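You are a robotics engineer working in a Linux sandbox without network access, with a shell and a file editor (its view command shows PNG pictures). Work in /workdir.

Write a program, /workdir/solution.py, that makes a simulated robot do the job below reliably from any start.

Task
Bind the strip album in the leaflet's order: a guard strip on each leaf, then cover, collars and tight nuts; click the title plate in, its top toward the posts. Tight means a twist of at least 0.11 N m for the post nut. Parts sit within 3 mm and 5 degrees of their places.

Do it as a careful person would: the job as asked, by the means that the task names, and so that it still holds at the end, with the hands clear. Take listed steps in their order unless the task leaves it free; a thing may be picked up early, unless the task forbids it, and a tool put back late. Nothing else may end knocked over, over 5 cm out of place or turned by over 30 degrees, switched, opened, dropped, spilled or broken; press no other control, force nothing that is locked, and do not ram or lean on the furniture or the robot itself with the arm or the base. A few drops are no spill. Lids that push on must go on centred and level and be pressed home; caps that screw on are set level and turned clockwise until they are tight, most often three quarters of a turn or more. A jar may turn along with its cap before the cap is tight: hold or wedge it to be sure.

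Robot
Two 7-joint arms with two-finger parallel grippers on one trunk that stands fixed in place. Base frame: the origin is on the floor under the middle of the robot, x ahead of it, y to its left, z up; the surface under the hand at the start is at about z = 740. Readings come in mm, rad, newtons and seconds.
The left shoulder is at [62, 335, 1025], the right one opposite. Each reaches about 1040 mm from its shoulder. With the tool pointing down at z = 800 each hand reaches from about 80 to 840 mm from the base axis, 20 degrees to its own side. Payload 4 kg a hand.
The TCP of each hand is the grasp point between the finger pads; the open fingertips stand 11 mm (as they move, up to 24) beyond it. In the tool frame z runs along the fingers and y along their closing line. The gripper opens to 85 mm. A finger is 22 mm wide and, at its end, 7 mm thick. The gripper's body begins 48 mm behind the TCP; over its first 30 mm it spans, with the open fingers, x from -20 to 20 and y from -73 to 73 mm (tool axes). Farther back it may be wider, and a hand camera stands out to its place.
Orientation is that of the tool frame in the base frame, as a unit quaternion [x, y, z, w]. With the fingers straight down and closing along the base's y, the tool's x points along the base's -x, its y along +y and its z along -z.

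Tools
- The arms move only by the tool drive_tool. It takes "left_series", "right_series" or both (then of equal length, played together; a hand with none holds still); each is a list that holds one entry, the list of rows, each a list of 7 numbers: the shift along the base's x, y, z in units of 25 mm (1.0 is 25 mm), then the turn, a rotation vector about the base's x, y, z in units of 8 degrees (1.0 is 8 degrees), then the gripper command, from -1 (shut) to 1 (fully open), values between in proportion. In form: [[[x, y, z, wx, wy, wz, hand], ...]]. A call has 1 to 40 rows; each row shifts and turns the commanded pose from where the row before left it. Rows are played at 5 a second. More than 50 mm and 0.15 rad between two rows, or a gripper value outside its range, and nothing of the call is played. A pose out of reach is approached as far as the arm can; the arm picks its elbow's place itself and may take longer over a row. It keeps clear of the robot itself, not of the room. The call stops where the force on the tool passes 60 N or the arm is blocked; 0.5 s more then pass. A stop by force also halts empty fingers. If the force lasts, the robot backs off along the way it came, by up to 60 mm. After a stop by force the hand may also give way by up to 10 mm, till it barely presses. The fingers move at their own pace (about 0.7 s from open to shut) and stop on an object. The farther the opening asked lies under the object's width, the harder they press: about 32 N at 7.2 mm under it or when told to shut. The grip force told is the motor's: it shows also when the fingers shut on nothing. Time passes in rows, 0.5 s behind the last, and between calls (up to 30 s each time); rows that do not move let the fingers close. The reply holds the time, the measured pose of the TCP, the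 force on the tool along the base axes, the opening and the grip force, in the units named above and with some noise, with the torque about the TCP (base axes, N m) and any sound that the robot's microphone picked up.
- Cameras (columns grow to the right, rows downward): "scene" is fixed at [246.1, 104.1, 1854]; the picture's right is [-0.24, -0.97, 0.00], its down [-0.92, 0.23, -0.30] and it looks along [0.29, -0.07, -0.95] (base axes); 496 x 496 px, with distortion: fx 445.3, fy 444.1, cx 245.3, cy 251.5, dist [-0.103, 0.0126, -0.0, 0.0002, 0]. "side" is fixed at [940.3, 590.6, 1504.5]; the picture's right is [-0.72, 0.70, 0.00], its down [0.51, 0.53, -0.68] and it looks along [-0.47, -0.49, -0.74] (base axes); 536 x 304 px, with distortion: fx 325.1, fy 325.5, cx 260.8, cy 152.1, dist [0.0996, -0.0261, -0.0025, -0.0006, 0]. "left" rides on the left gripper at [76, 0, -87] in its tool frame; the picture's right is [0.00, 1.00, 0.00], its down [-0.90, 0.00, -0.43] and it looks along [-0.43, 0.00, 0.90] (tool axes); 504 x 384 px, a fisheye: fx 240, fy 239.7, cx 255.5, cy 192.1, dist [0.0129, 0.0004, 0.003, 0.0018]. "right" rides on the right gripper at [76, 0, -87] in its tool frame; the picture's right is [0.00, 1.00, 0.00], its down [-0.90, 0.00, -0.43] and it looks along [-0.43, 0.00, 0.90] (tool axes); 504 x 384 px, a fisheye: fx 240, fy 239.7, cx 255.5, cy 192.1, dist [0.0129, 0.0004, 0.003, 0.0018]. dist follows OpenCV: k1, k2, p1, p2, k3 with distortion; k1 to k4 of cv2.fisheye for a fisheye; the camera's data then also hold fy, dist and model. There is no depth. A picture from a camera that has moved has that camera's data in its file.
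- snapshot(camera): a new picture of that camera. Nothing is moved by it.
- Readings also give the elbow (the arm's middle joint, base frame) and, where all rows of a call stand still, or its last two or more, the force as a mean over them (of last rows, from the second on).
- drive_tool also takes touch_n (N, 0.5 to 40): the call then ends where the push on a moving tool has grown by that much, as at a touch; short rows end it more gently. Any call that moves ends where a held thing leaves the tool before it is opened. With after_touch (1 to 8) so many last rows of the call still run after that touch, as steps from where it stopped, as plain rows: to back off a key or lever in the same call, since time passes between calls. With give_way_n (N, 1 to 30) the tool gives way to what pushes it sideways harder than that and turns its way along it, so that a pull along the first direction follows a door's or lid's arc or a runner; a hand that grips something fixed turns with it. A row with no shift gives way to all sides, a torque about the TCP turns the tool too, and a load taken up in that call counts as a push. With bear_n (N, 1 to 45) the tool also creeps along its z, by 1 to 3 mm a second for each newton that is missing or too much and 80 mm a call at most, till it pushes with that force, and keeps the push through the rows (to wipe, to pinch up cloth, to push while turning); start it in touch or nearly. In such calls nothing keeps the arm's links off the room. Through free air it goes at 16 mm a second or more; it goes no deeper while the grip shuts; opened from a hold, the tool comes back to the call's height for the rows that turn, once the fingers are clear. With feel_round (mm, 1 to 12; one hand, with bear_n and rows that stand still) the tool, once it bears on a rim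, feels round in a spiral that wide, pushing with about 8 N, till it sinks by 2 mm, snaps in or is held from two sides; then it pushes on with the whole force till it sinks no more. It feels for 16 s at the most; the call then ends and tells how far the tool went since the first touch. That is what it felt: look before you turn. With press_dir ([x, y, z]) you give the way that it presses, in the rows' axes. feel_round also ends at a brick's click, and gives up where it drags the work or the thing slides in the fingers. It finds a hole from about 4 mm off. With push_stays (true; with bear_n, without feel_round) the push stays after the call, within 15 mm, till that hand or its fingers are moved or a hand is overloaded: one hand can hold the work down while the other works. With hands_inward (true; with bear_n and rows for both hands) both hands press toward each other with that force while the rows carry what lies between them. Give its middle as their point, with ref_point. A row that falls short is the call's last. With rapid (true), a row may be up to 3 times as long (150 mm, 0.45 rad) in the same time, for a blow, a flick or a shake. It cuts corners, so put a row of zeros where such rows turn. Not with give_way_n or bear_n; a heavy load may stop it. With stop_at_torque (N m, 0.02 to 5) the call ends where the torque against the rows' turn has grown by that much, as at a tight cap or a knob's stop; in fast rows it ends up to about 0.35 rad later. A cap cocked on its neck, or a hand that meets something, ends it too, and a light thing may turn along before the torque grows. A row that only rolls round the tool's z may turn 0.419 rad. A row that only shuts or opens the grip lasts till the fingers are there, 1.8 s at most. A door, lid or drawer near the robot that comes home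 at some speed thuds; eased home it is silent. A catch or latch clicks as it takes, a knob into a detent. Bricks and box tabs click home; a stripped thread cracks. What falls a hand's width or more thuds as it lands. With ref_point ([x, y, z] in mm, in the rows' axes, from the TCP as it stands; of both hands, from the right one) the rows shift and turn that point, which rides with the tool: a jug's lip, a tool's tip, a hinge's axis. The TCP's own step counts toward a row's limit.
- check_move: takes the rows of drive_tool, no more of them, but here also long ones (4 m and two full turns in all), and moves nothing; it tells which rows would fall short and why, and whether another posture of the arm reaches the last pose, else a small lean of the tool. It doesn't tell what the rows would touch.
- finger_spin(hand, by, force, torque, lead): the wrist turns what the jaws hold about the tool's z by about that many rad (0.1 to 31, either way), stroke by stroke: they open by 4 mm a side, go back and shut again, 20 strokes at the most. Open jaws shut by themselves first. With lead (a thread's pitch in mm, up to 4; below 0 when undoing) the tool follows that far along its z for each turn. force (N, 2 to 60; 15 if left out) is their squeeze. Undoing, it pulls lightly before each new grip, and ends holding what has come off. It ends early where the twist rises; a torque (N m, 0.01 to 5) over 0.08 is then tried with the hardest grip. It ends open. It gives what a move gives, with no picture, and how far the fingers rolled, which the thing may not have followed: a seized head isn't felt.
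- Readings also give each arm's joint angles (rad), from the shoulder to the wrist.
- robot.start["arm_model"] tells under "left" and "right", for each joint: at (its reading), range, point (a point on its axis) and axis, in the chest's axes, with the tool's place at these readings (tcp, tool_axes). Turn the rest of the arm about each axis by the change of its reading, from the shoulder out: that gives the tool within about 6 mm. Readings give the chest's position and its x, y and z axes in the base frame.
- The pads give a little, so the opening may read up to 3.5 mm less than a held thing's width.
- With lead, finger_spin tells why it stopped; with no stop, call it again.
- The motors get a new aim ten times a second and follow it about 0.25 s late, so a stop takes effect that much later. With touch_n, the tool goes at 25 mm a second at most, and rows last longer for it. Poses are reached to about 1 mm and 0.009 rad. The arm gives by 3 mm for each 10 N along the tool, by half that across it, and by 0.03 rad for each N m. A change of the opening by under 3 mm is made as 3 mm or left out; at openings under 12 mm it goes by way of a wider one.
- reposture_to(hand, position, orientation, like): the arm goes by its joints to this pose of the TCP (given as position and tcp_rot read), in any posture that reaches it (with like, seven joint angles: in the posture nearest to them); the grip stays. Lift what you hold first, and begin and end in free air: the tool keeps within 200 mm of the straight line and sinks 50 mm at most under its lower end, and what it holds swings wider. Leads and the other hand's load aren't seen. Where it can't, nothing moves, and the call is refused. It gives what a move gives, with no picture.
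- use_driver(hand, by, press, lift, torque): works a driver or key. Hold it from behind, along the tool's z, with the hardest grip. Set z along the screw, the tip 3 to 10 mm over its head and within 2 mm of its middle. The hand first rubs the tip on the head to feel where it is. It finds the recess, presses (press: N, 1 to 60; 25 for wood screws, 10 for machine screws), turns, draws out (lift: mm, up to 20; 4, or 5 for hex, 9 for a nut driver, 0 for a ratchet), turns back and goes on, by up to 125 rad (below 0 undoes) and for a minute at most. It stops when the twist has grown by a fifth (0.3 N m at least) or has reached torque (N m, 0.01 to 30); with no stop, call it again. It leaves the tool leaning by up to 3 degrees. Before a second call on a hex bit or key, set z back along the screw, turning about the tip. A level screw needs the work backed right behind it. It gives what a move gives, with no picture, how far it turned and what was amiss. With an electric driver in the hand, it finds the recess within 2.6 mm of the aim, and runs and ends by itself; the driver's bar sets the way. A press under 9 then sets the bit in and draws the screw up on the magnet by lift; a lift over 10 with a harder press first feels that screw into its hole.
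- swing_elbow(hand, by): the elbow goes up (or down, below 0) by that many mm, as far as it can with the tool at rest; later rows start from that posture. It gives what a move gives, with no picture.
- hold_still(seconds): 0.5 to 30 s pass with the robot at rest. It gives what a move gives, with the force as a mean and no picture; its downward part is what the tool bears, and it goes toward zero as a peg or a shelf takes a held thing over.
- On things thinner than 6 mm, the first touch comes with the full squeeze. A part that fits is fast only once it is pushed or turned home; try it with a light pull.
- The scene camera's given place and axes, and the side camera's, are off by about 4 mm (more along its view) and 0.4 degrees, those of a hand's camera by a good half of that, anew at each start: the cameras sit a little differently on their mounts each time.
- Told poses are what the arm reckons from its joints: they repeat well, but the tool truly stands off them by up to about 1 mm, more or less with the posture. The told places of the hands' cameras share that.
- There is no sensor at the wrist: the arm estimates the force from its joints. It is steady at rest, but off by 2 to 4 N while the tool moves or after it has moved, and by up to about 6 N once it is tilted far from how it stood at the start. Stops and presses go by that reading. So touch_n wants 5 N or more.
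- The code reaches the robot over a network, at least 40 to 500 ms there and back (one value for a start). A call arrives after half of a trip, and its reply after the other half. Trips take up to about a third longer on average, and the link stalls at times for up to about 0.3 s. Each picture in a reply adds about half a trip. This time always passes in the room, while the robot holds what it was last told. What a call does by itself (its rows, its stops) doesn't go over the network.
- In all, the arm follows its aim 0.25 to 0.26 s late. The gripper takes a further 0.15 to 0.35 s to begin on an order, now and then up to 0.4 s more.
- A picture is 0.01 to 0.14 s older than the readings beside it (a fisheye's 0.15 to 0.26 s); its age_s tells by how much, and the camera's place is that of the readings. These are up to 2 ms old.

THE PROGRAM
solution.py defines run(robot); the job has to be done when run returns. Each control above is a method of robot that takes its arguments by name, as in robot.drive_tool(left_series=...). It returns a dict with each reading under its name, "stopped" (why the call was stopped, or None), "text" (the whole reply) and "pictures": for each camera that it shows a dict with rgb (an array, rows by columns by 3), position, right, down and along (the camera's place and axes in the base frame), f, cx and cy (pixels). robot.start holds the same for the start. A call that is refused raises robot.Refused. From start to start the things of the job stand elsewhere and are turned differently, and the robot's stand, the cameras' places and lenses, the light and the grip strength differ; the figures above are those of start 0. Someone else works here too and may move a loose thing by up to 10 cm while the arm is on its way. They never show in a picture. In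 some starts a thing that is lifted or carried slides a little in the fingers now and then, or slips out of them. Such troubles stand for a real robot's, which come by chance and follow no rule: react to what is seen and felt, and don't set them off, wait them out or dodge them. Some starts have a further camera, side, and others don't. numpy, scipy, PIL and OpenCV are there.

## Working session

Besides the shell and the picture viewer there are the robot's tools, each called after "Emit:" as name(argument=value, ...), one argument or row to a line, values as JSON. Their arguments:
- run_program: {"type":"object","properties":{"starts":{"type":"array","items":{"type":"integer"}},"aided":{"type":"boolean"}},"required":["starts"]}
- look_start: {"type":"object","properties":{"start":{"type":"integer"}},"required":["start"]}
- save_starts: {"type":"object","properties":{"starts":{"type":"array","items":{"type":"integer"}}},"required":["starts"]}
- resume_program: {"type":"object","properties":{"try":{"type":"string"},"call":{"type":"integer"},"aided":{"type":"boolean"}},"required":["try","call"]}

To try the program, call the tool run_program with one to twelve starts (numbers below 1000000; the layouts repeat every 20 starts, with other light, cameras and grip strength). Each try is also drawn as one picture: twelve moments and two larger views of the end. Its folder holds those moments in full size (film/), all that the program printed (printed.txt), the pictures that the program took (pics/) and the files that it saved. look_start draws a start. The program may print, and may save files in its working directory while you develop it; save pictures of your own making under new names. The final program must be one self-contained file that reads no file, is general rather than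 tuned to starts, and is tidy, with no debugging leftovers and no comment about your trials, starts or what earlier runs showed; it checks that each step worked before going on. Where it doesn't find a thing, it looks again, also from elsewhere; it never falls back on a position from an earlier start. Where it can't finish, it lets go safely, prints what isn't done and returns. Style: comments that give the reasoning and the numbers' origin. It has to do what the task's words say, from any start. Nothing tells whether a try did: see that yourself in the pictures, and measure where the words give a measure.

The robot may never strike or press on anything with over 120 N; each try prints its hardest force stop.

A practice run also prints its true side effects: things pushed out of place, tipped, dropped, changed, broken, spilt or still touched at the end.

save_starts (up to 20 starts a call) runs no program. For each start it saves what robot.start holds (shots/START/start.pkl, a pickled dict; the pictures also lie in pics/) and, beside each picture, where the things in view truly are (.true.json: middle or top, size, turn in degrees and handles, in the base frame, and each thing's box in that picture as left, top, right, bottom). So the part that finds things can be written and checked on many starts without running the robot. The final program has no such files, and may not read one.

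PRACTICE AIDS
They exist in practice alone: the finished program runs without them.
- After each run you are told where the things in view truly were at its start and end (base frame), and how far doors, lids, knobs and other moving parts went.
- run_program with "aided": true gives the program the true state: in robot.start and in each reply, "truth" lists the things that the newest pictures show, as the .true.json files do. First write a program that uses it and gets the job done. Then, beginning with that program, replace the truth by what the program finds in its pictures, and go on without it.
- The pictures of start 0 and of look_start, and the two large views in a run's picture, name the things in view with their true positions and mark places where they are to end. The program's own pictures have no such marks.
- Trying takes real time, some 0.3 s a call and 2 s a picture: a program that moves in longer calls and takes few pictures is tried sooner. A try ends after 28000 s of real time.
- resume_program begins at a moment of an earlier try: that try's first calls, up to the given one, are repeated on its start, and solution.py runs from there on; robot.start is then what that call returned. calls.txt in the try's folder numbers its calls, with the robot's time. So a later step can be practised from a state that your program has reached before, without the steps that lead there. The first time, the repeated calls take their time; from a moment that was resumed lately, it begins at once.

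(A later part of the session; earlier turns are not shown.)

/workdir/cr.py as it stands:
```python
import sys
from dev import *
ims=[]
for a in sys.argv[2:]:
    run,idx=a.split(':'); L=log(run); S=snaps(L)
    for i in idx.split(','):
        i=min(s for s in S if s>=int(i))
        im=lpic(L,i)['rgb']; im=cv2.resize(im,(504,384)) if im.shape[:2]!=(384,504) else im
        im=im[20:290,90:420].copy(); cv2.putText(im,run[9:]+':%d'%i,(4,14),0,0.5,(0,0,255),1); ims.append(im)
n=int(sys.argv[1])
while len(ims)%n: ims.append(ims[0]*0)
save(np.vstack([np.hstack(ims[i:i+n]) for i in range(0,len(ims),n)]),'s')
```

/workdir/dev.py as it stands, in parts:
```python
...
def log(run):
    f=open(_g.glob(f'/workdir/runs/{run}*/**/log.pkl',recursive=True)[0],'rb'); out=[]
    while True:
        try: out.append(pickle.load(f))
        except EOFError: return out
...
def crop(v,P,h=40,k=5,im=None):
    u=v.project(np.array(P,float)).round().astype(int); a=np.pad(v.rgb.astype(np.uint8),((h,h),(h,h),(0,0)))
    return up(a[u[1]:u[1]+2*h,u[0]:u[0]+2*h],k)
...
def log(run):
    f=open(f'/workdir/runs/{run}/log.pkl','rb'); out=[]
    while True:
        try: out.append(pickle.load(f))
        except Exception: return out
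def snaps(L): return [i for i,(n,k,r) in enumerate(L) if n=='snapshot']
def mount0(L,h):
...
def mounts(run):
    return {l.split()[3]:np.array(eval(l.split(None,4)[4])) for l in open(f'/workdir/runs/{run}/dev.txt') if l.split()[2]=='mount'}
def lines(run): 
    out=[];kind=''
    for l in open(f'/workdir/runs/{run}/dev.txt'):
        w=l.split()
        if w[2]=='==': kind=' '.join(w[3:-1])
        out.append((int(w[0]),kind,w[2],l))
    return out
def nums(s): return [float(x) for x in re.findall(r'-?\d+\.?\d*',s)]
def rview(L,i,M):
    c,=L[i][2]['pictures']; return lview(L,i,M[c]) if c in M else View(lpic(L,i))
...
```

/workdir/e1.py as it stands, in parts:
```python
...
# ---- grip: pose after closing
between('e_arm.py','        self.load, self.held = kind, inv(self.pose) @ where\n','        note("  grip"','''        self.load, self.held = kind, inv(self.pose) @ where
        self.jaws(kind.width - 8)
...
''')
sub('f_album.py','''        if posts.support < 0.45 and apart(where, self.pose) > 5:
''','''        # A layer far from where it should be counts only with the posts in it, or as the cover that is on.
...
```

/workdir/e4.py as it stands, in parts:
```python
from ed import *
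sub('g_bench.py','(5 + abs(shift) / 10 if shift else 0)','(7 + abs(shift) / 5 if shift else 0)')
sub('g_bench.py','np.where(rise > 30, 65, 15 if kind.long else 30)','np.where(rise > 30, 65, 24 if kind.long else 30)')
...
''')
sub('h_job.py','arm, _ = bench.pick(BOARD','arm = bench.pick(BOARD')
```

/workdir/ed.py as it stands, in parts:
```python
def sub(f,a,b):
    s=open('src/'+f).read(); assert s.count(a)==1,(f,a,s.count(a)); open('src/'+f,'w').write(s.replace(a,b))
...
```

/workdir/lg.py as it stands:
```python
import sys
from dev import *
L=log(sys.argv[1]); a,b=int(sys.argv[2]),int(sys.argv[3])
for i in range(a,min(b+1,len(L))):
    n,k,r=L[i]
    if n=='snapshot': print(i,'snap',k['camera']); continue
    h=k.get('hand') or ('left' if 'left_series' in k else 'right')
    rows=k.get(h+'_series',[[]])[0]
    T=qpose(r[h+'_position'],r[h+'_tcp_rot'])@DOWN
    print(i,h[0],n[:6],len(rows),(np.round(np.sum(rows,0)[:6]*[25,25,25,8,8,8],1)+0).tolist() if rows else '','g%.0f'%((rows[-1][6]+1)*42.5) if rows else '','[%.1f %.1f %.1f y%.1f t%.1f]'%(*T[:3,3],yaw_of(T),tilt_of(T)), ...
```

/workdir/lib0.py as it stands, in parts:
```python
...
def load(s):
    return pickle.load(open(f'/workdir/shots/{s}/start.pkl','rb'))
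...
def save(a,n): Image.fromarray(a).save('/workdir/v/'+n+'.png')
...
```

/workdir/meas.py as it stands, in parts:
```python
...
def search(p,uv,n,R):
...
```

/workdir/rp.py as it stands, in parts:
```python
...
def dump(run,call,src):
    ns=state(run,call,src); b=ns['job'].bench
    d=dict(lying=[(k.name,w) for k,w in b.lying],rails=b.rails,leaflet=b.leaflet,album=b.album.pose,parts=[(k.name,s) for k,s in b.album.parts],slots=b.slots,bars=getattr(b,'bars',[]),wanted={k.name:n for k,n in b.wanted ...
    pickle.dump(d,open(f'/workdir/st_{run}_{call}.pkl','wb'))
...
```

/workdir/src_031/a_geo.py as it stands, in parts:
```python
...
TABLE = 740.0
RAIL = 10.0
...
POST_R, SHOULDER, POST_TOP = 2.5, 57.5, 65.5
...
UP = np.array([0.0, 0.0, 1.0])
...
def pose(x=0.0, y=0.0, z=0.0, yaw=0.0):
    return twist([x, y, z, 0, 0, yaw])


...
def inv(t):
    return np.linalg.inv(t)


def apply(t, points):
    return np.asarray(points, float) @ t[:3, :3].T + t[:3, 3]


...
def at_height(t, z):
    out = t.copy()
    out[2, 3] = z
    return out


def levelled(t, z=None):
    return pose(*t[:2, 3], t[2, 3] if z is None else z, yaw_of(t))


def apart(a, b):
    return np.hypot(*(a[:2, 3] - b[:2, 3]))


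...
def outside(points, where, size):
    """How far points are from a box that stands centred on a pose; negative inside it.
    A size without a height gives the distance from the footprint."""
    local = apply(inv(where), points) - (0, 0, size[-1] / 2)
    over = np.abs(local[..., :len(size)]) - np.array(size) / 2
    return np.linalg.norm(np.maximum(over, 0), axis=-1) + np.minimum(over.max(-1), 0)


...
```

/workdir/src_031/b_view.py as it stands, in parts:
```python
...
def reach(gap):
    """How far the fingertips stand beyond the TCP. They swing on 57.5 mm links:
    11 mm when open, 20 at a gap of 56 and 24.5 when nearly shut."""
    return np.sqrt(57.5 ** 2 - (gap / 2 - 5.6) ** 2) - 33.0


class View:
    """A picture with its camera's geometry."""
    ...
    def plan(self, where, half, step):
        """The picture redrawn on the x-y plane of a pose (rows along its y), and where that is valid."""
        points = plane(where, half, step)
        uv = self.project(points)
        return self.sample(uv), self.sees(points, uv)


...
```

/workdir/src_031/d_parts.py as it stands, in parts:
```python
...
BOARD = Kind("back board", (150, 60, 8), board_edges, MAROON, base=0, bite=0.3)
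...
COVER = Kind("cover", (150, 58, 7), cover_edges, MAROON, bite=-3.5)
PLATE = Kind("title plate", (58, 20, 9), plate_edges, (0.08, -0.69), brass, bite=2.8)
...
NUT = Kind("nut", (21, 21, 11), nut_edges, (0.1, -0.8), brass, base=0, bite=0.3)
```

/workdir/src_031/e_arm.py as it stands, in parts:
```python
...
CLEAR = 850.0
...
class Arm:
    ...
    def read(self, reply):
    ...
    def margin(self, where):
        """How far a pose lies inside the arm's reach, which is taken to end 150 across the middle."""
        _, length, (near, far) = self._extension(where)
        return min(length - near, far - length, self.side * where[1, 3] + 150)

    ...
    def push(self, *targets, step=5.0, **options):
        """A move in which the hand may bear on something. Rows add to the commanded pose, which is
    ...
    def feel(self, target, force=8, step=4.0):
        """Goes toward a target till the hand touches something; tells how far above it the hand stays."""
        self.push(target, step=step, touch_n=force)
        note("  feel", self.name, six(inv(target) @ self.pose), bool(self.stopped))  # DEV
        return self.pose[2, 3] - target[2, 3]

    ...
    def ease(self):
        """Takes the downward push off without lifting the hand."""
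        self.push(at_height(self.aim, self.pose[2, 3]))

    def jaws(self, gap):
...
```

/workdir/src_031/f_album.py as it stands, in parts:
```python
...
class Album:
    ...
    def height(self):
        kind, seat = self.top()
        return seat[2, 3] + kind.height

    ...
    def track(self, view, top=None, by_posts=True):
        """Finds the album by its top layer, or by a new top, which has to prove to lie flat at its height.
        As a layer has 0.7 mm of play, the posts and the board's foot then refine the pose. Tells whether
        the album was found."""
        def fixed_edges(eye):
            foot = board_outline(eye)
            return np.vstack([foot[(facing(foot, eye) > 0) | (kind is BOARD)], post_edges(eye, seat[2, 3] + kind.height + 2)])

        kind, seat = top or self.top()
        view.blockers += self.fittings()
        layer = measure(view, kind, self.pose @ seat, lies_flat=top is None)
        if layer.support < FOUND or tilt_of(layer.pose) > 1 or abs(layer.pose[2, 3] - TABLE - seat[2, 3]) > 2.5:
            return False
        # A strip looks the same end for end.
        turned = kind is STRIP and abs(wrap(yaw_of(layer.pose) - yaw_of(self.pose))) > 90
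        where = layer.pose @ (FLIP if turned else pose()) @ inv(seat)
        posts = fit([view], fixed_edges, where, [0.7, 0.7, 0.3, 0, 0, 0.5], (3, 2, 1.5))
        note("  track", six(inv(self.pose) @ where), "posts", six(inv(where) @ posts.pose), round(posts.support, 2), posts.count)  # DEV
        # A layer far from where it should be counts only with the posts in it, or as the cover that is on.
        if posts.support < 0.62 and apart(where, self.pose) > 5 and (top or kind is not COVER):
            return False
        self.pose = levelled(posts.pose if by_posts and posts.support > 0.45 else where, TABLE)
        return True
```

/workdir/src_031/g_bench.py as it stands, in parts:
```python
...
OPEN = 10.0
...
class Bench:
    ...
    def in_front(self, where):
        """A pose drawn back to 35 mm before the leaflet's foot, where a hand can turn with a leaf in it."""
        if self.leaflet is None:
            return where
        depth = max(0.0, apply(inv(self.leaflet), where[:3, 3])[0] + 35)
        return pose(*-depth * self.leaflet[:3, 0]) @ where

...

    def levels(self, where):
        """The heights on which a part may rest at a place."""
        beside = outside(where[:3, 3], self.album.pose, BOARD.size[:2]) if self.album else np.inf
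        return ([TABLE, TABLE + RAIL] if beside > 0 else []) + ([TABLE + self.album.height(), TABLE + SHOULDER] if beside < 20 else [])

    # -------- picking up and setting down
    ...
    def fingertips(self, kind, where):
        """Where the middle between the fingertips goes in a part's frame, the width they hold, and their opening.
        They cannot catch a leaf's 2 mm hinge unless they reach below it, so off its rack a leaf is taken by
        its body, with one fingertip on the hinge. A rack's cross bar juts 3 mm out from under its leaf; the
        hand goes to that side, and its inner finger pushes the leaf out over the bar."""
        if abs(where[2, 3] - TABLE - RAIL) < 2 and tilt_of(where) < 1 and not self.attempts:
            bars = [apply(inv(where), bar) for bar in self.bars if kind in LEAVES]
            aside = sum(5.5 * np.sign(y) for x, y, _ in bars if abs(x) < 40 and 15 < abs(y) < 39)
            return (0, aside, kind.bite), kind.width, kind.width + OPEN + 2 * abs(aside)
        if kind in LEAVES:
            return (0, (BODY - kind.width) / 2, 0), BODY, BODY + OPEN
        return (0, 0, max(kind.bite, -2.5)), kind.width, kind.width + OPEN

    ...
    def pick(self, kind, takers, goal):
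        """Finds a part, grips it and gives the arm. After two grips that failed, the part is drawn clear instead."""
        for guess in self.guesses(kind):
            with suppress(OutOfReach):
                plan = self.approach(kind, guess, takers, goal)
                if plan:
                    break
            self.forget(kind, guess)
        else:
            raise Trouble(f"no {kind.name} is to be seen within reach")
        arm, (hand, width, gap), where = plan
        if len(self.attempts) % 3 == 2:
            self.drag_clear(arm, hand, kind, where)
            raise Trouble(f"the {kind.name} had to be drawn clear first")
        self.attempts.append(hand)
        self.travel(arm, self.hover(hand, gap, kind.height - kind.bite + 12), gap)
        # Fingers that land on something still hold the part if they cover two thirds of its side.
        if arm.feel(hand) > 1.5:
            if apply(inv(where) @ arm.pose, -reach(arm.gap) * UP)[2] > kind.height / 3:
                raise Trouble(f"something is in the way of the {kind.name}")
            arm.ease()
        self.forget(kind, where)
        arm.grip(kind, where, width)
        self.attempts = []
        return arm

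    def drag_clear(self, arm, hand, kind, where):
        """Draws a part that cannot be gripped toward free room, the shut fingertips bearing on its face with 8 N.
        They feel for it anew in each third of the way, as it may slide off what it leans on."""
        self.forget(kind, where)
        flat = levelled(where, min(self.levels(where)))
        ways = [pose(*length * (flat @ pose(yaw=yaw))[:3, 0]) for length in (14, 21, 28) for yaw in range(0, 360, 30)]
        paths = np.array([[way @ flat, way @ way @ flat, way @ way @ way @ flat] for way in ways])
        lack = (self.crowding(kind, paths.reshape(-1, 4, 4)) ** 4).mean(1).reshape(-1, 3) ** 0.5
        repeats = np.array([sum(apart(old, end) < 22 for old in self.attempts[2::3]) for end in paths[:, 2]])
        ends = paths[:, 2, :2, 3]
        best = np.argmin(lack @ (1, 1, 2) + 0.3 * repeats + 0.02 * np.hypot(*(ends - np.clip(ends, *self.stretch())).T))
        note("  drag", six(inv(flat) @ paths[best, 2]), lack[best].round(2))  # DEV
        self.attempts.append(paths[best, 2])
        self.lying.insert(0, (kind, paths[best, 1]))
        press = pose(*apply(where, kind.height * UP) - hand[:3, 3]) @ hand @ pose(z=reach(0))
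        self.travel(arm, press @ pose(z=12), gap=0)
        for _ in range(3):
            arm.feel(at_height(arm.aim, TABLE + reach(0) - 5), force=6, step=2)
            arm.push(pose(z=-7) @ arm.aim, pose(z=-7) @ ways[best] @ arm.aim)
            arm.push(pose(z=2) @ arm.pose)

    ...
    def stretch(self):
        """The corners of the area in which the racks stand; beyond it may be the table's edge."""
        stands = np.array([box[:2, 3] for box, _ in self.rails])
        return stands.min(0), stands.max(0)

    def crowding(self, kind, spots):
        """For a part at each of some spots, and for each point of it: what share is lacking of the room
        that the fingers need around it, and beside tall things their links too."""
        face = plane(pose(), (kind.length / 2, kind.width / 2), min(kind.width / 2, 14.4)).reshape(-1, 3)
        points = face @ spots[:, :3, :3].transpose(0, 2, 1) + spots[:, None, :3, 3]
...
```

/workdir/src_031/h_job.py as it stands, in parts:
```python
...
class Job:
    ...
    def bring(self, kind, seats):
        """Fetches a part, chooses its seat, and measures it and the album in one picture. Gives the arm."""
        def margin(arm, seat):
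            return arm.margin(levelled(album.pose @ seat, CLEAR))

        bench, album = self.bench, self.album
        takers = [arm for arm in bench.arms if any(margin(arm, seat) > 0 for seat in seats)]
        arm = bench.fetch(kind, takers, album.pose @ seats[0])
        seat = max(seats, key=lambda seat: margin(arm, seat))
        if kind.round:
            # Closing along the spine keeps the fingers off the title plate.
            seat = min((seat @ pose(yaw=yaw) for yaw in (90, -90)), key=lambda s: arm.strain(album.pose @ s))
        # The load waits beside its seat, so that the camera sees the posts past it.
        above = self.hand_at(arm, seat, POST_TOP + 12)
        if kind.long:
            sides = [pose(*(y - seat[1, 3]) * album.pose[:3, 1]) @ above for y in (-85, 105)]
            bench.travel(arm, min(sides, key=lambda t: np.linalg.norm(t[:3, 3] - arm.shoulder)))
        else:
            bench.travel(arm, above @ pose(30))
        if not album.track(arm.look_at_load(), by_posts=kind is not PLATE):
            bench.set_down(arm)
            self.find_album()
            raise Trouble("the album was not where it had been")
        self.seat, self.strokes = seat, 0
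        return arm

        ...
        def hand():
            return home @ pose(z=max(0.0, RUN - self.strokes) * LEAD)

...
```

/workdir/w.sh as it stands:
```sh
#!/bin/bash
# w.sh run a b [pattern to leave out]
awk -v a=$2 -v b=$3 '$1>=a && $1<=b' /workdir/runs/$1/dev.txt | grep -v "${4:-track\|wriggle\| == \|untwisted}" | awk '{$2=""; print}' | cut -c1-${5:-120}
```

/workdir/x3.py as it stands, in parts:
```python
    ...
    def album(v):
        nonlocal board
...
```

```bash
cd /workdir && cat > t50.py <<'E'
import glob,re,numpy as np
from dev import lines,nums
# in_place checks: a measure of the step's own kind followed by track, not preceded by load on same call
rows=[]
for d in sorted(glob.glob('runs/023_*')+glob.glob('runs/031_*')+glob.glob('runs/021_*')):
    r=d[5:]; Ls=lines(r)
    for j,(n,kind,w,l) in enumerate(Ls):
        if w=='track' and Ls[j-1][2]=='measure' and kind and kind in Ls[j-1][3] and Ls[j-2][2]!='load':
            m=nums(Ls[j-1][3].split(']')[1]); t=nums(l.split('track')[1]); tilt=float(re.search(r't(\d+\.\d)\]',Ls[j-1][3]).group(1))
            rows.append((r,n,kind,m[0],tilt,np.hypot(t[0],t[1]),t[12],np.hypot(t[6],t[7])))
print(len(rows))
for k,name in ((3,'support'),(6,'posts')):
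    print(name); 
    for r in sorted(rows,key=lambda r:r[k])[:14]: print(r)
print('shift')
for r in sorted(rows,key=lambda r:-r[5])[:10]: print(r)
print('tilt')
for r in sorted(rows,key=lambda r:-r[4])[:10]: print(r)
E
python t50.py | sed 's/np.float64//g' | cut -c1-130
```

```text
398
support
('031_start45', 177, 'red leaf', 0.73, 3.3, (3.7121422386541174), 0.28, (0.6082762530298219))
('023_start129', 312, 'cover', 0.79, 0.4, (0.2), 0.9, (0.223606797749979))
('021_start148', 182, 'green leaf', 0.8, 0.9, (0.9055385138137417), 0.83, (0.7280109889280518))
('021_start171', 274, 'purple leaf', 0.81, 0.2, (0.1), 0.95, (0.3605551275463989))
('023_start18', 323, 'purple leaf', 0.82, 1.4, (1.0), 0.82, (0.58309518948453))
('023_start4', 309, 'cover', 0.82, 0.4, (0.3605551275463989), 0.77, (0.223606797749979))
('031_start53', 237, 'red leaf', 0.82, 0.6, (1.2041594578792294), 0.92, (0.5385164807134504))
('023_start17', 315, 'cover', 0.83, 0.2, (0.447213595499958), 0.83, (0.31622776601683794))
('023_start122', 277, 'purple leaf', 0.85, 0.5, (0.5), 0.81, (0.31622776601683794))
('023_start123', 144, 'red leaf', 0.85, 0.9, (0.3605551275463989), 0.89, (0.5))
('023_start129', 98, 'blue leaf', 0.85, 1.4, (0.58309518948453), 0.82, (1.252996408614167))
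('023_start18', 104, 'blue leaf', 0.85, 1.5, (0.8544003745317531), 0.89, (0.41231056256176607))
('031_start42', 208, 'green leaf', 0.86, 1.1, (0.2), 0.85, (0.41231056256176607))
('031_start42', 316, 'purple leaf', 0.86, 0.9, (0.8246211251235321), 0.82, (0.447213595499958))
posts
('031_start52', 303, 'red leaf', 0.95, 0.5, (11.933985084622822), 0.12, (0.41231056256176607))
('031_start45', 177, 'red leaf', 0.73, 3.3, (3.7121422386541174), 0.28, (0.6082762530298219))
('031_start52', 298, 'red leaf', 0.96, 0.9, (12.809761902549166), 0.29, (1.4317821063276353))
('031_start52', 300, 'red leaf', 0.97, 1.0, (12.557467897629682), 0.39, (1.5132745950421556))
('021_start10', 316, 'cover', 0.89, 0.3, (24.020824298928627), 0.48, (0.31622776601683794))
('021_start148', 226, 'orange leaf', 0.91, 0.8, (0.5), 0.64, (0.31622776601683794))
('031_start49', 369, 'guard strip', 0.93, 1.2, (0.6), 0.65, (0.5))
('031_start48', 230, 'red leaf', 0.88, 0.7, (1.0), 0.67, (0.7071067811865475))
('021_start116', 314, 'cover', 0.9, 0.6, (0.6), 0.68, (0.6082762530298219))
('023_start14', 252, 'guard strip', 0.93, 1.5, (0.6324555320336759), 0.68, (0.1))
('031_start52', 553, 'cover', 0.91, 0.7, (0.5385164807134504), 0.69, (0.58309518948453))
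('023_start14', 146, 'red leaf', 0.95, 1.4, (0.4), 0.7, (0.223606797749979))
('031_start55', 354, 'purple leaf', 0.95, 0.7, (0.5), 0.7, (0.6324555320336759))
('021_start4', 203, 'guard strip', 0.91, 1.8, (0.6403124237432849), 0.71, (0.41231056256176607))
shift
('021_start10', 316, 'cover', 0.89, 0.3, (24.020824298928627), 0.48, (0.31622776601683794))
('031_start52', 298, 'red leaf', 0.96, 0.9, (12.809761902549166), 0.29, (1.4317821063276353))
('031_start52', 300, 'red leaf', 0.97, 1.0, (12.557467897629682), 0.39, (1.5132745950421556))
('031_start52', 303, 'red leaf', 0.95, 0.5, (11.933985084622822), 0.12, (0.41231056256176607))
('031_start45', 177, 'red leaf', 0.73, 3.3, (3.7121422386541174), 0.28, (0.6082762530298219))
('023_start122', 320, 'cover', 0.88, 0.6, (1.414213562373095), 0.78, (0.8246211251235321))
('023_start116', 166, 'guard strip', 0.89, 0.4, (1.40356688476182), 0.9, (1.104536101718726))
('031_start59', 62, 'yellow leaf', 0.95, 1.9, (1.2806248474865698), 0.83, (1.0))
('031_start40', 57, 'yellow leaf', 0.97, 1.8, (1.252996408614167), 0.89, (0.9219544457292886))
('021_start116', 251, 'guard strip', 0.96, 1.5, (1.2206555615733703), 0.92, (0.9219544457292886))
tilt
('031_start45', 177, 'red leaf', 0.73, 3.3, (3.7121422386541174), 0.28, (0.6082762530298219))
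('023_start18', 59, 'yellow leaf', 0.97, 2.5, (0.3), 0.93, (0.223606797749979))
('021_start18', 60, 'yellow leaf', 0.97, 2.3, (0.5099019513592785), 0.91, (0.41231056256176607))
('023_start18', 83, 'guard strip', 0.91, 2.3, (0.7), 0.87, (0.31622776601683794))
('023_start172', 95, 'guard strip', 0.96, 2.2, (1.0), 0.92, (0.58309518948453))
('021_start116', 81, 'guard strip', 0.95, 2.1, (0.1414213562373095), 0.89, (0.3))
('021_start19', 76, 'guard strip', 0.93, 2.1, (0.9848857801796105), 0.83, (0.5))
('023_start116', 81, 'guard strip', 0.93, 2.0, (0.8), 0.88, (0.282842712474619))
('023_start122', 126, 'guard strip', 0.97, 2.0, (1.044030650891055), 0.87, (0.447213595499958))
('023_start18', 127, 'guard strip', 0.91, 2.0, (0.8), 0.85, (0.7071067811865475))
```

```bash
cd /workdir && python cr.py 3 031_start45:177,187 031_start51:1; ./w.sh 031_start52 470 500 'untwisted'; python lg.py 031_start52 480 498 | cut -c1-220
```

```text
471  measure guard strip [772.2 323.9 747.9 y75.1 t1.0] 1.0 150
471  plan left [772.2 323.9 767.8 y-104.9 t0.0] [0.0 0.0 18.0 0.0 0.0 180.0] -1.0 25.0
473  measure guard strip [771.9 324.0 750.5 y75.2 t0.4] 0.99 150
473  agree [771.9 324.0 750.3 y75.2 t0.0] 0.3
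473  plan left [771.9 324.0 768.3 y-104.8 t0.0] [0.0 0.0 18.0 0.0 0.0 180.0] -1.0 25.0
475  feel left [-0.1 0.1 0.1 -0.1 0.2 0.2] False
476  grip left guard strip 14.8 [0.4 -0.0 -18.4 -0.0 -0.0 -180.0]
478  load [0.5 0.5 -0.4 -0.1 0.6 -0.6] 1.0 14.8
478  measure purple leaf [666.2 -29.6 777.9 y-74.0 t0.0] 0.89 219
478  track [1.2 0.5 -0.1 0.0 0.0 -0.7] posts [-0.1 -0.6 -0.0 0.0 0.0 0.6] 0.98 121
480  load [0.1 -0.1 0.2 0.2 -0.2 -0.1] 0.97 14.8
483  load [0.1 -0.0 0.1 -0.3 -0.0 -0.1] 1.0 14.8
483  entered 61.1
484  wriggle [-0.2 0.5 3.5 -0.1 -0.1 -0.1]
485  feel left [-0.3 0.4 7.0 -0.3 -0.1 -0.1] False
487  wriggle [0.3 -0.1 3.0 -0.2 0.1 -0.1]
488  feel left [0.1 -0.4 2.3 -0.1 0.0 -0.1] False
490  wriggle [0.3 0.5 3.3 -0.2 0.1 -0.1]
491  feel left [-0.2 0.7 3.2 -0.1 0.0 -0.1] False
493  wriggle [0.4 0.5 4.7 -0.2 0.1 -0.1]
494  feel left [0.5 0.4 4.1 -0.1 0.0 -0.1] False
496  wriggle [-0.1 0.8 4.9 -0.1 0.0 -0.1]
497  feel left [-0.1 0.9 5.0 -0.2 0.1 -0.1] False
498  TROUBLE the guard strip sticks on the posts
498  == guard strip 0
498  set down guard strip [541.4 164.4 768.4 y90.7 t0.4]
499  astray left [-0.1 0.6 5.7 0. 0.1 -0.1]
480 snap left
481 l drive_ 2 [0.0, 0.1, -2.8, 0.1, 0.2, 0.1] g7 [684.1 -24.0 827.1 y107.2 t0.4] [-0.3, -1.1, 0.1] 0.21 gap 14.8 40.8    
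482 l drive_ 6 [0.0, 0.1, -8.2, 0.0, 0.0, 0.0] g7 [684.0 -23.4 819.3 y107.2 t0.6] [-1.0, 1.7, -0.8] 0.22 gap 14.8 40.9    
483 snap left
484 l drive_ 21 [0.0, 0.0, -5.0, 0.0, 0.0, 0.0] g7 [683.8 -24.0 817.1 y107.2 t0.3] [-1.1, 0.7, 2.4] 0.22 gap 14.8 40.6    
485 l drive_ 3 [0.0, 0.0, -3.6, 0.0, 0.0, 0.0] g7 [683.9 -24.0 817.0 y107.2 t0.3] [-2.6, 1.5, 7.1] 0.22 gap 14.8 41.2    
486 l drive_ 3 [0.0, 0.0, 7.0, 0.0, 0.0, 0.0] g7 [683.7 -24.2 817.7 y107.2 t0.4] [-0.3, -0.1, -1.4] 0.22 gap 14.8 41.5    
487 l drive_ 21 [0.0, 0.0, -5.0, 0.0, 0.0, 0.0] g7 [684.2 -23.3 815.0 y107.2 t0.5] [0.1, -0.1, -0.9] 0.12 gap 14.8 40.6    
488 l drive_ 2 [0.0, 0.0, -2.0, 0.0, 0.0, 0.0] g7 [684.5 -23.5 812.3 y107.2 t0.4] [0.3, -1.6, -0.4] 0.16 gap 14.8 40.3    
489 l drive_ 2 [0.0, 0.0, 2.3, 0.0, 0.0, 0.0] g7 [684.4 -23.7 814.9 y107.2 t0.5] [-0.3, 0.6, -1.1] -0.03 gap 14.8 40.5    
490 l drive_ 21 [0.0, 0.0, -5.0, 0.0, 0.0, 0.0] g7 [683.6 -23.5 810.6 y107.2 t0.5] [0.3, -1.3, -0.8] 0.1 gap 14.8 40.4    
491 l drive_ 2 [0.0, 0.0, 2.7, 0.0, 0.0, 0.0] g7 [683.6 -24.1 813.2 y107.2 t0.4] [1.0, 0.9, -2.8] 0.01 gap 14.8 41.2    
492 l drive_ 2 [0.0, 0.0, 3.2, 0.0, 0.0, 0.0] g7 [683.7 -24.0 816.9 y107.2 t0.5] [0.1, 0.2, -0.8] 0.02 gap 14.8 41.8    
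493 l drive_ 21 [0.0, 0.0, -5.0, 0.0, 0.0, 0.0] g7 [683.6 -23.4 812.9 y107.2 t0.5] [0.6, -0.6, -1.9] 0.03 gap 14.8 41.0    
494 l drive_ 2 [0.0, 0.0, 1.8, 0.0, 0.0, 0.0] g7 [683.7 -23.3 814.1 y107.2 t0.4] [0.9, -0.7, -0.2] 0.01 gap 14.8 40.7    
495 l drive_ 2 [0.0, 0.0, 4.1, 0.0, 0.0, 0.0] g7 [683.5 -24.3 818.2 y107.2 t0.5] [0.2, 0.6, -1.2] 0.05 gap 14.8 40.4    
496 l drive_ 21 [0.0, 0.0, -5.0, 0.0, 0.0, 0.0] g7 [683.4 -24.0 814.0 y107.2 t0.4] [0.0, -0.6, -0.4] 0.18 gap 14.8 40.7    
497 l drive_ 2 [0.0, 0.0, 0.9, 0.0, 0.0, 0.0] g7 [683.3 -24.0 815.0 y107.2 t0.5] [0.2, -1.1, -1.4] 0.13 gap 14.8 41.1    
498 l drive_ 3 [0.0, 0.0, 5.0, 0.0, 0.0, 0.0] g7 [683.5 -24.1 820.4 y107.2 t0.5] [0.9, -1.4, -2.1] 0.03 gap 14.8 40.9    
```

```bash
cd /workdir && for d in runs/0{1,2}[0-9]_*; do [ -f $d/dev.txt ] && grep -H "TROUBLE\|STOPPED" $d/dev.txt | head -3; done | grep "runs/02[0-3]\|runs/01[5-9]" | sed 's/runs.//; s/.dev.txt//' | cut -c1-110; cat t46.py
```

```text
021_start10:312 588s TROUBLE the cover is not in the fingers
021_start10:340 644s TROUBLE the title plate stays on the rim of its recess
021_start10:453 843s TROUBLE the nut is not in its place
021_start14:127 282s TROUBLE the red leaf is not in the fingers
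021_start14:151 335s TROUBLE something is in the way of the red leaf
021_start14:157 343s TROUBLE something is in the way of the red leaf
021_start17:257 526s TROUBLE the purple leaf is not in the fingers
021_start17:304 626s TROUBLE no purple leaf is to be seen within reach
021_start17:334 710s TROUBLE no purple leaf is to be seen within reach
021_start172:56 172s TROUBLE the yellow leaf is not in the fingers
021_start172:65 192s TROUBLE the yellow leaf is not in the fingers
021_start172:73 205s TROUBLE the yellow leaf is not in the fingers
021_start18:91 228s TROUBLE the blue leaf is not in the fingers
021_start18:99 240s TROUBLE the blue leaf is not in the fingers
021_start18:107 251s TROUBLE the blue leaf is not in the fingers
021_start4:300 614s TROUBLE the cover is not in the fingers
021_start4:359 747s TROUBLE no cover is to be seen within reach
021_start4:399 847s TROUBLE no cover is to be seen within reach
021_start7:371 660s TROUBLE the collar is not in the fingers
023_start116:408 764s TROUBLE the nut is not in the fingers
023_start116:490 971s TROUBLE the nut is not in the fingers
023_start14:40 120s TROUBLE the yellow leaf is not in the fingers
023_start17:477 968s TROUBLE the nut is not in the fingers
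023_start172:430 876s TROUBLE the nut is not in the fingers
023_start18:136 315s TROUBLE the red leaf is not in the fingers
023_start18:256 537s TROUBLE the orange leaf caught on a post
023_start6:43 127s TROUBLE the yellow leaf is not in the fingers
023_start6:50 138s TROUBLE something is in the way of the yellow leaf
023_start6:56 148s TROUBLE something is in the way of the yellow leaf
from dev import *
ims=[]
for s in (42,43,48,49,51,52,53,55,56):
    run=f'031_start{s}'; L=log(run); M=mounts(run); ls=lines(run); dropped=False
    for j,(i,k,w,l) in enumerate(ls):
        if k=='nut' and w=='DROP': dropped=True
        if k=='nut' and w=='agree' and dropped:
            p=nums(l.split('agree')[1])[:3]; v=rview(L,i,M)
            im=crop(v,np.add(p,(0,0,6)),28,3).copy(); cv2.putText(im,f'{s}:{i}',(2,12),0,0.45,(0,0,255),1); ims.append(im)
while len(ims)%7: ims.append(ims[0]*0)
save(np.vstack([np.hstack(ims[i:i+7]) for i in range(0,len(ims),7)]),'a')
```

View /workdir/v/s.png

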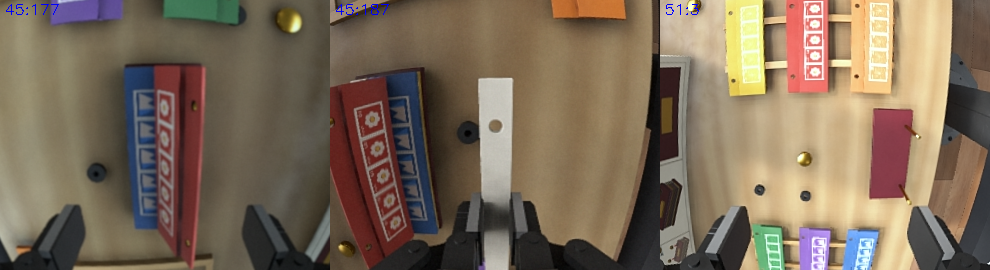

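```bash
cd /workdir && python - <<'E'
from ed import *
sub('e_arm.py','''        """Takes the downward push off without lifting the hand."""
        self.push(at_height(self.aim, self.pose[2, 3]))
''','''        """Takes the downward push off without lifting the hand. Free of it, the hand shows the commanded height."""
        self.push(at_height(self.aim, self.pose[2, 3]))
        self.aim = at_height(self.aim, self.pose[2, 3])
''')
sub('f_album.py','''        # A layer far from where it should be counts only with the posts in it, or as the cover that is on.
        if posts.support < 0.62 and apart(where, self.pose) > 5 and (top or kind is not COVER):
            return False
''','''        # A new layer, or one far from where it was, counts only with the posts in it, or as the cover that is on.
        needed = 0.62 if apart(where, self.pose) > 5 else 0.45 if top else 0.0
        if posts.support < needed and (top or kind is not COVER):
            return False
''')
sub('g_bench.py','''    def levels(self, where):
        """The heights on which a part may rest at a place."""
        beside = outside(where[:3, 3], self.album.pose, BOARD.size[:2]) if self.album else np.inf
        return ([TABLE, TABLE + RAIL] if beside > 0 else []) + ([TABLE + self.album.height(), TABLE + SHOULDER] if beside < 20 else [])
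''','''    def levels(self, kind, where):
        """The heights on which a part may rest at a place. One with holes may hang on the posts' shoulders."""
        beside = outside(where[:3, 3], self.album.pose, BOARD.size[:2]) if self.album else np.inf
        levels = [0, RAIL] if beside > 0 else []
        if beside < 20:
            levels += [self.album.height()] + ([] if kind in (PLATE, NUT) else [SHOULDER])
        return [TABLE + level for level in levels]
''')
import re
s=open('src/g_bench.py').read()
s=re.sub(r'self\.levels\((near|guess|where|lost)\)',r'self.levels(kind, \1)',s)
open('src/g_bench.py','w').write(s)
sub('g_bench.py','''        return (0, 0, max(kind.bite, -2.5)), kind.width, kind.width + OPEN''','''        return (0, 0, -2.5 if kind.long or self.attempts else kind.bite), kind.width, kind.width + OPEN''')
sub('g_bench.py','''        # Fingers that land on something still hold the part if they cover two thirds of its side.
        if arm.feel(hand) > 1.5:
            if apply(inv(where) @ arm.pose, -reach(arm.gap) * UP)[2] > kind.height / 3:''','''        # Fingers that land on something still hold the part if they cover about half of its side.
        if arm.feel(hand) > 1.5:
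            if apply(inv(where) @ arm.pose, -reach(width) * UP)[2] > 0.55 * kind.height:''')
sub('g_bench.py','''        ends = paths[:, 2, :2, 3]
        best = np.argmin(lack @ (1, 1, 2) + 0.3 * repeats + 0.02 * np.hypot(*(ends - np.clip(ends, *self.stretch())).T))''','''        best = np.argmin(lack @ (1, 1, 2) + 0.3 * repeats + 0.02 * self.overhang(paths[:, 2]))''')
sub('g_bench.py','''        return stands.min(0), stands.max(0)
''','''        return stands.min(0), stands.max(0)

    def overhang(self, poses):
        places = poses[..., :2, 3]
        return np.linalg.norm(places - np.clip(places, *self.stretch()), axis=-1)
''')
sub('h_job.py','''            return arm.margin(levelled(album.pose @ seat, CLEAR))

''','''            return arm.margin(levelled(album.pose @ seat, CLEAR))

        def drawback(side):
            out_of_bounds = max(0.0, -arm.margin(side)) + apart(side, bench.in_front(side))
            return np.linalg.norm(side[:3, 3] - arm.shoulder) + 4 * bench.overhang(side) + 50 * out_of_bounds

''')
sub('h_job.py','''min(sides, key=lambda t: np.linalg.norm(t[:3, 3] - arm.shoulder)))''','''min(sides, key=drawback))''')
sub('h_job.py','''        # The load waits beside its seat, so that the camera sees the posts past it.''','''        # The load waits over the table beside its seat, so that the camera sees the posts past it.''')
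E
grep -n "levels(" src/*.py; python t46.py
```

```text
src/g_bench.py:162:    def levels(self, kind, where):
src/g_bench.py:283:            found = measure(view, kind, near, self.levels(kind, near))
src/g_bench.py:285:                found = measure_leaning(view, kind, near, self.levels(kind, near))
src/g_bench.py:304:                                    for z in self.levels(kind, guess)), key=lambda pair: apart(*pair))
src/g_bench.py:342:        flat = levelled(where, min(self.levels(kind, where)))
src/g_bench.py:435:                self.lying[0] = kind, levelled(lost, min(self.levels(kind, lost), key=lambda z: abs(z - TABLE - kind.base)))
```

View /workdir/v/a.png

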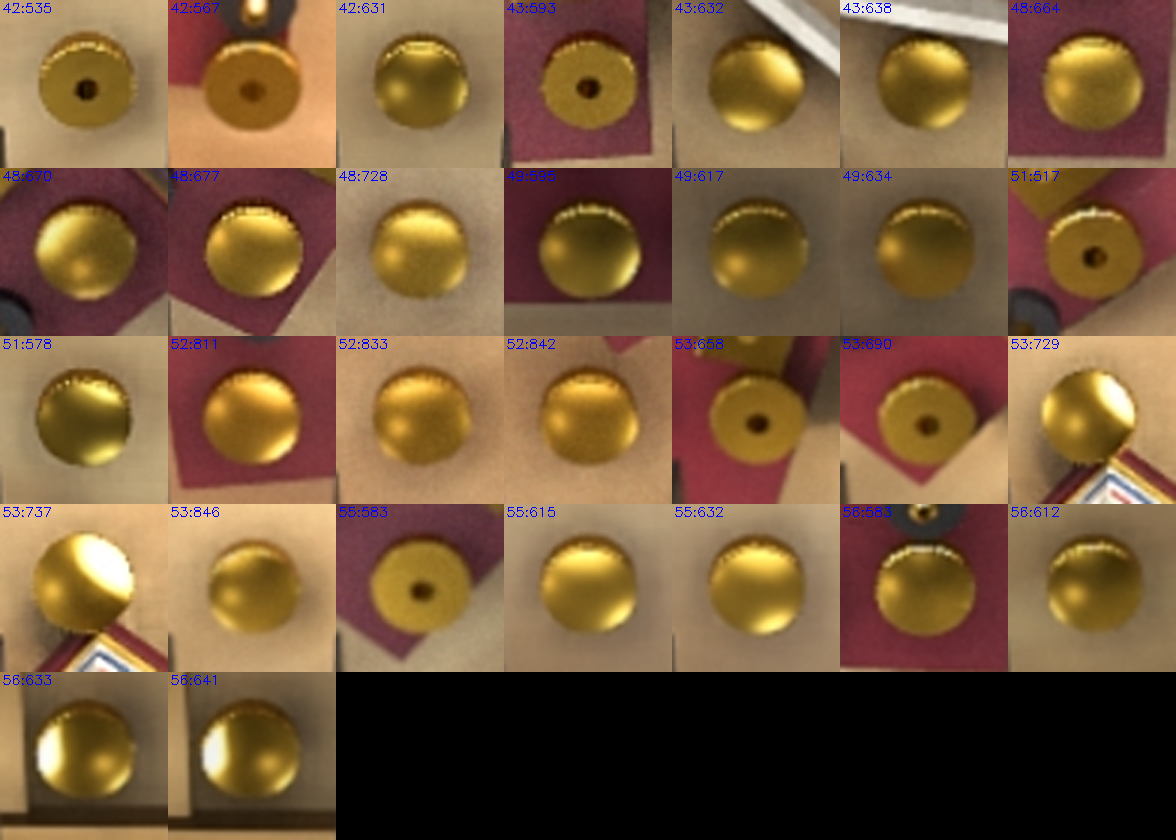

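```bash
cd /workdir && cat > t51.py <<'E'
from dev import *
import glob,pickle,os
if not os.path.exists('nutviews.pkl'):
    out=[]
    for d in sorted(glob.glob('runs/023_*')+glob.glob('runs/031_*')+glob.glob('runs/021_*')):
        run=d[5:]; L=log(run); M=mounts(run); ls=lines(run)
        for j,(i,k,w,l) in enumerate(ls):
            if k=='nut' and w=='measure' and ' nut ' in l and L[i][0]=='snapshot':
                n=nums(l.split('nut')[1])
                if n[5]>0.68:
                    v=rview(L,i,M); v.rgb=v.rgb.astype(np.uint8); out.append((run,i,v.__dict__,pose(*n[:3]),n[5]))
    pickle.dump(out,open('nutviews.pkl','wb'))
out=pickle.load(open('nutviews.pkl','rb'))
def hole(view,nut):
    face=cv2.GaussianBlur(view.plan(nut@pose(z=8),(9,9),0.5)[0][...,:2].mean(2),(0,0),1.5)
    circle=cv2.circle(np.zeros((19,19),np.uint8),(9,9),9,1)
    return (1-face/cv2.erode(face,circle))[12:-12,12:-12].max()
res=[]
for run,i,d,T,s in out:
    v=View.__new__(View); v.__dict__=d; v.rgb=v.rgb.astype(np.float32)
    res.append((round(float(hole(v,T)),3),run,i,s,v,T))
res.sort(key=lambda r:-r[0]); print(len(res))
ims=[]
for r in res[:28]:
    print(r[:4]); im=crop(r[4],apply(r[5],(0,0,6)),28,3).copy(); cv2.putText(im,f'{r[1][9:]}:{r[2]} {r[0]}',(2,12),0,0.45,(0,0,255),1); ims.append(im)
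save(np.vstack([np.hstack(ims[i:i+7]) for i in range(0,len(ims),7)]),'a')
E
python t51.py
```

```text
194
(0.725, '031_start42', 535, 0.98)
(0.711, '031_start43', 593, 0.75)
(0.677, '031_start53', 658, 0.98)
(0.645, '031_start51', 517, 0.9)
(0.641, '031_start42', 533, 0.95)
(0.607, '031_start55', 583, 0.92)
(0.541, '031_start53', 690, 0.9)
(0.534, '031_start53', 656, 1.0)
(0.478, '031_start51', 515, 0.85)
(0.437, '031_start43', 591, 0.95)
(0.405, '031_start53', 688, 0.88)
(0.399, '031_start55', 581, 0.82)
(0.374, '031_start42', 567, 0.95)
(0.241, '031_start42', 565, 0.92)
(0.124, '031_start56', 581, 0.92)
(0.089, '021_start116', 486, 0.92)
(0.089, '031_start48', 762, 0.78)
(0.088, '021_start19', 494, 0.85)
(0.082, '023_start10', 481, 0.9)
(0.076, '023_start14', 399, 0.72)
(0.071, '031_start42', 518, 0.9)
(0.068, '023_start116', 486, 0.9)
(0.063, '023_start4', 468, 0.85)
(0.061, '031_start48', 664, 0.92)
(0.058, '031_start42', 629, 0.98)
(0.057, '023_start4', 396, 1.0)
(0.051, '023_start4', 394, 0.8)
(0.051, '031_start55', 565, 0.9)
```

View /workdir/v/a.png

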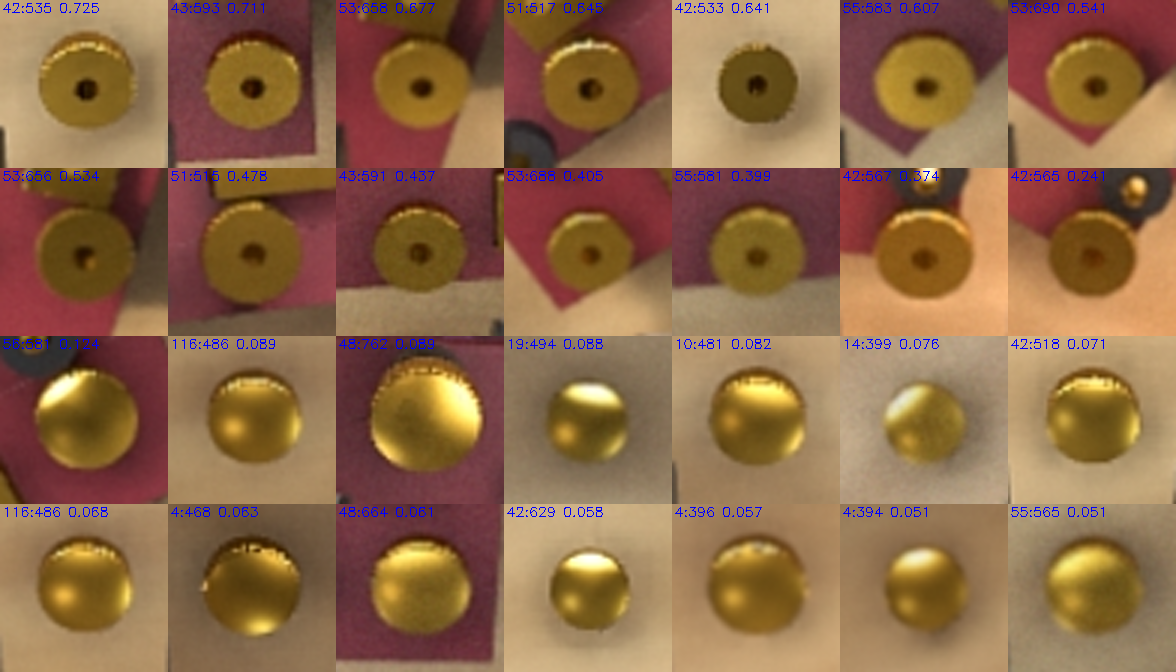

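```bash
cd /workdir && ./w.sh 031_start48 682 730 'track\|wriggle\| == \|untwisted\|plan' 150; echo; ./w.sh 031_start53 722 800 'track\|wriggle\| == \|untwisted\|plan' 150;  echo; ./w.sh 031_start42 596 640 'track\|wriggle\| == \|untwisted\|plan' 150; python cr.py 4 031_start48:686,688,690,692 031_start53:727,735,745,749 031_start42:604,606,608,626
```

```text
682  feel right [-0.5 0.2 66.2 0.1 -0.2 -0.1] True
685  feel right [-1.7 -1.6 65.9 0.1 -0.0 0.0] True
687  TROUBLE the nut had to be drawn clear first
690  measure nut [541.3 10.8 791.0 y-107.8 t0.0] 0.4 40
696  around nut [(0.79, '[483.2 1.4 740.0 y-0.0 t0.0]'), (0.43, '[502.6 -3.8 791.0 y-18.0 t0.0]'), (0.41, '[555.7 21.4 740.0 y-0.0 t0.0]'), (0.22, '[5
698  measure nut [484.7 2.2 740.0 y-0.0 t0.0] 0.32 40
700  measure nut [539.0 11.6 791.0 y-18.0 t0.0] 0.4 40
703  measure nut [580.6 0.2 797.5 y-0.0 t0.0] 0.4 40
714  astray left [-0.8 0.5 1.2 -0. -0. -0.2]
720  survey nut [(0.87, '[482.5 2.5 740.0 y-0.0 t0.0]'), (0.75, '[745.0 345.0 740.0 y-0.0 t0.0]'), (0.72, '[592.5 47.5 740.0 y-0.0 t0.0]'), (0.64, '[8
722  measure nut [485.8 3.0 740.0 y-0.0 t0.0] 0.32 40
724  astray left [ 0. 0.2 -1.6 -0. -0. -0.1]
726  measure nut [745.6 345.2 740.0 y-0.0 t0.0] 1.0 40
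728  measure nut [744.7 345.2 740.0 y-0.0 t0.0] 0.9 40
728  agree [744.7 345.2 740.0 y-0.0 t0.0] 0.9
730  feel left [0.2 0.3 -0.1 -0.0 -0.0 -0.1] False

724  around nut [(0.88, '[616.1 110.4 740.0 y-0.0 t0.0]'), (0.47, '[616.2 89.0 791.0 y-85.5 t0.0]'), (0.43, '[561.1 45.4 740.0 y-0.0 t0.0]'), (0.13, '
727  measure nut [613.0 111.5 750.0 y-0.0 t0.0] 0.72 40
729  measure nut [613.3 111.7 750.0 y-0.0 t0.0] 0.78 40
729  agree [613.3 111.7 750.0 y-0.0 t0.0] 0.3
731  feel right [0.2 0.2 -0.6 -0.1 0.0 0.4] False
732  TROUBLE the nut is not in the fingers
735  measure nut [613.7 109.8 740.0 y-0.4 t0.0] 0.7 40
737  measure nut [616.0 112.5 750.0 y-0.4 t0.0] 0.72 40
737  agree [612.2 108.9 740.0 y-0.4 t0.0] 1.7
739  feel right [-0.1 -0.1 0.0 0.1 -0.0 -0.1] False
740  grip right nut 20.4 [0.1 -0.0 -24.8 0.0 0.0 0.0]
742  load [2.0 0.1 0.0 -0.0 -0.0 -0.0] 0.75 20.4
742  measure cover [584.1 25.8 784.3 y-84.6 t0.0] 0.98 120
744  load [0.7 0.1 0.0 -0.0 0.0 0.0] 0.83 20.4
746  feel right [0.4 -0.2 6.1 -0.1 0.3 0.1] True
751  astray right [ 0.1 0.9 1.3 0. -0.3 -0.2]
754  measure cover [584.1 24.8 784.1 y-84.6 t0.0] 0.88 155
754  rise nut [0.0 0.0 0.8 0.0 0.0 -0.0] 0.1
756  measure cover [584.6 24.8 784.2 y-84.8 t0.0] 0.89 118
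756  rise nut [0.0 0.0 5.3 0.0 0.0 -0.0] 0.21
758  measure cover [583.9 24.6 784.1 y-85.5 t0.0] 0.86 140
758  rise nut [0.0 -0.1 9.9 0.0 0.0 -0.0] 0.16
758  TROUBLE the nut is not in its place
760  measure cover [584.5 24.7 783.8 y-84.5 t0.0] 0.85 155
760  rise nut [0.0 -0.0 0.0 0.0 0.0 0.0] 0.12
762  measure cover [584.1 24.8 784.2 y-85.0 t0.0] 0.99 119
762  rise nut [-0.0 0.0 -0.1 0.0 0.0 0.0] 0.18
764  measure cover [583.4 24.7 784.2 y-84.9 t0.0] 0.85 143
764  rise nut [0.0 0.0 -1.1 0.0 0.0 0.0] 0.16
766  measure nut [608.0 -52.4 800.2 y71.7 t0.0] 0.32 40
772  around nut [(0.91, '[593.2 -71.6 740.0 y-0.0 t0.0]'), (0.47, '[558.2 13.4 740.0 y-0.0 t0.0]'), (0.37, '[599.1 -50.7 791.0 y-84.6 t0.0]'), (0.06, 
774  measure nut [593.4 -72.8 740.0 y-0.0 t0.0] 0.7 40
776  measure nut [593.9 -72.9 740.0 y-0.0 t0.0] 0.38 40
779  measure nut [575.0 -0.8 740.0 y-0.0 t0.0] 0.38 40
795  survey nut [(0.94, '[452.5 85.0 740.0 y-0.0 t0.0]'), (0.93, '[595.0 -72.5 740.0 y-0.0 t0.0]'), (0.31, '[715.0 -510.0 740.0 y-0.0 t0.0]'), (0.1, '
797  measure nut [450.8 84.1 740.0 y-0.0 t0.0] 0.6 40
800  measure nut [593.5 -72.5 740.0 y-0.0 t0.0] 0.57 40

596  measure nut [526.9 -46.6 797.5 y74.4 t0.0] 0.42 40
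602  around nut [(0.91, '[512.4 -57.5 740.0 y-0.0 t0.0]'), (0.46, '[562.4 -0.0 740.0 y-0.0 t0.0]'), (0.42, '[514.1 -55.6 791.0 y176.9 t0.0]'), (-0.11,
604  measure nut [517.1 -44.3 791.0 y-0.0 t0.0] 0.4 40
606  measure nut [550.7 -30.2 740.0 y-0.0 t0.0] 0.35 40
608  measure nut [522.6 -48.9 791.0 y176.9 t0.0] 0.5 40
609  astray right [-1.3 -0.4 -1.1 0. 0.2 0.2]
624  survey nut [(0.93, '[515.0 -55.0 740.0 y-0.0 t0.0]'), (0.87, '[605.0 245.0 740.0 y-0.0 t0.0]'), (0.51, '[597.5 -62.5 740.0 y-0.0 t0.0]'), (0.5, '
626  measure nut [515.2 -57.5 740.0 y-0.0 t0.0] 0.42 40
629  measure nut [604.5 246.0 740.0 y-0.0 t0.0] 0.98 40
631  measure nut [604.1 246.1 740.0 y-0.0 t0.0] 0.92 40
631  agree [604.1 246.1 740.0 y-0.0 t0.0] 0.4
633  feel left [0.5 -0.5 -0.8 0.1 -0.2 0.1] False
634  grip left nut 20.8 [0.2 -0.0 -24.2 0.0 0.0 0.0]
636  load [-0.0 0.1 0.0 -0.0 0.0 -0.0] 1.0 20.8
636  measure cover [575.3 -23.0 783.7 y177.3 t0.0] 0.95 121
637  astray left [-0.2 -1.5 -0.3 -0. -0. -0.2]
639  load [0.2 0.1 -0.0 0.0 0.0 0.0] 1.0 20.8
```

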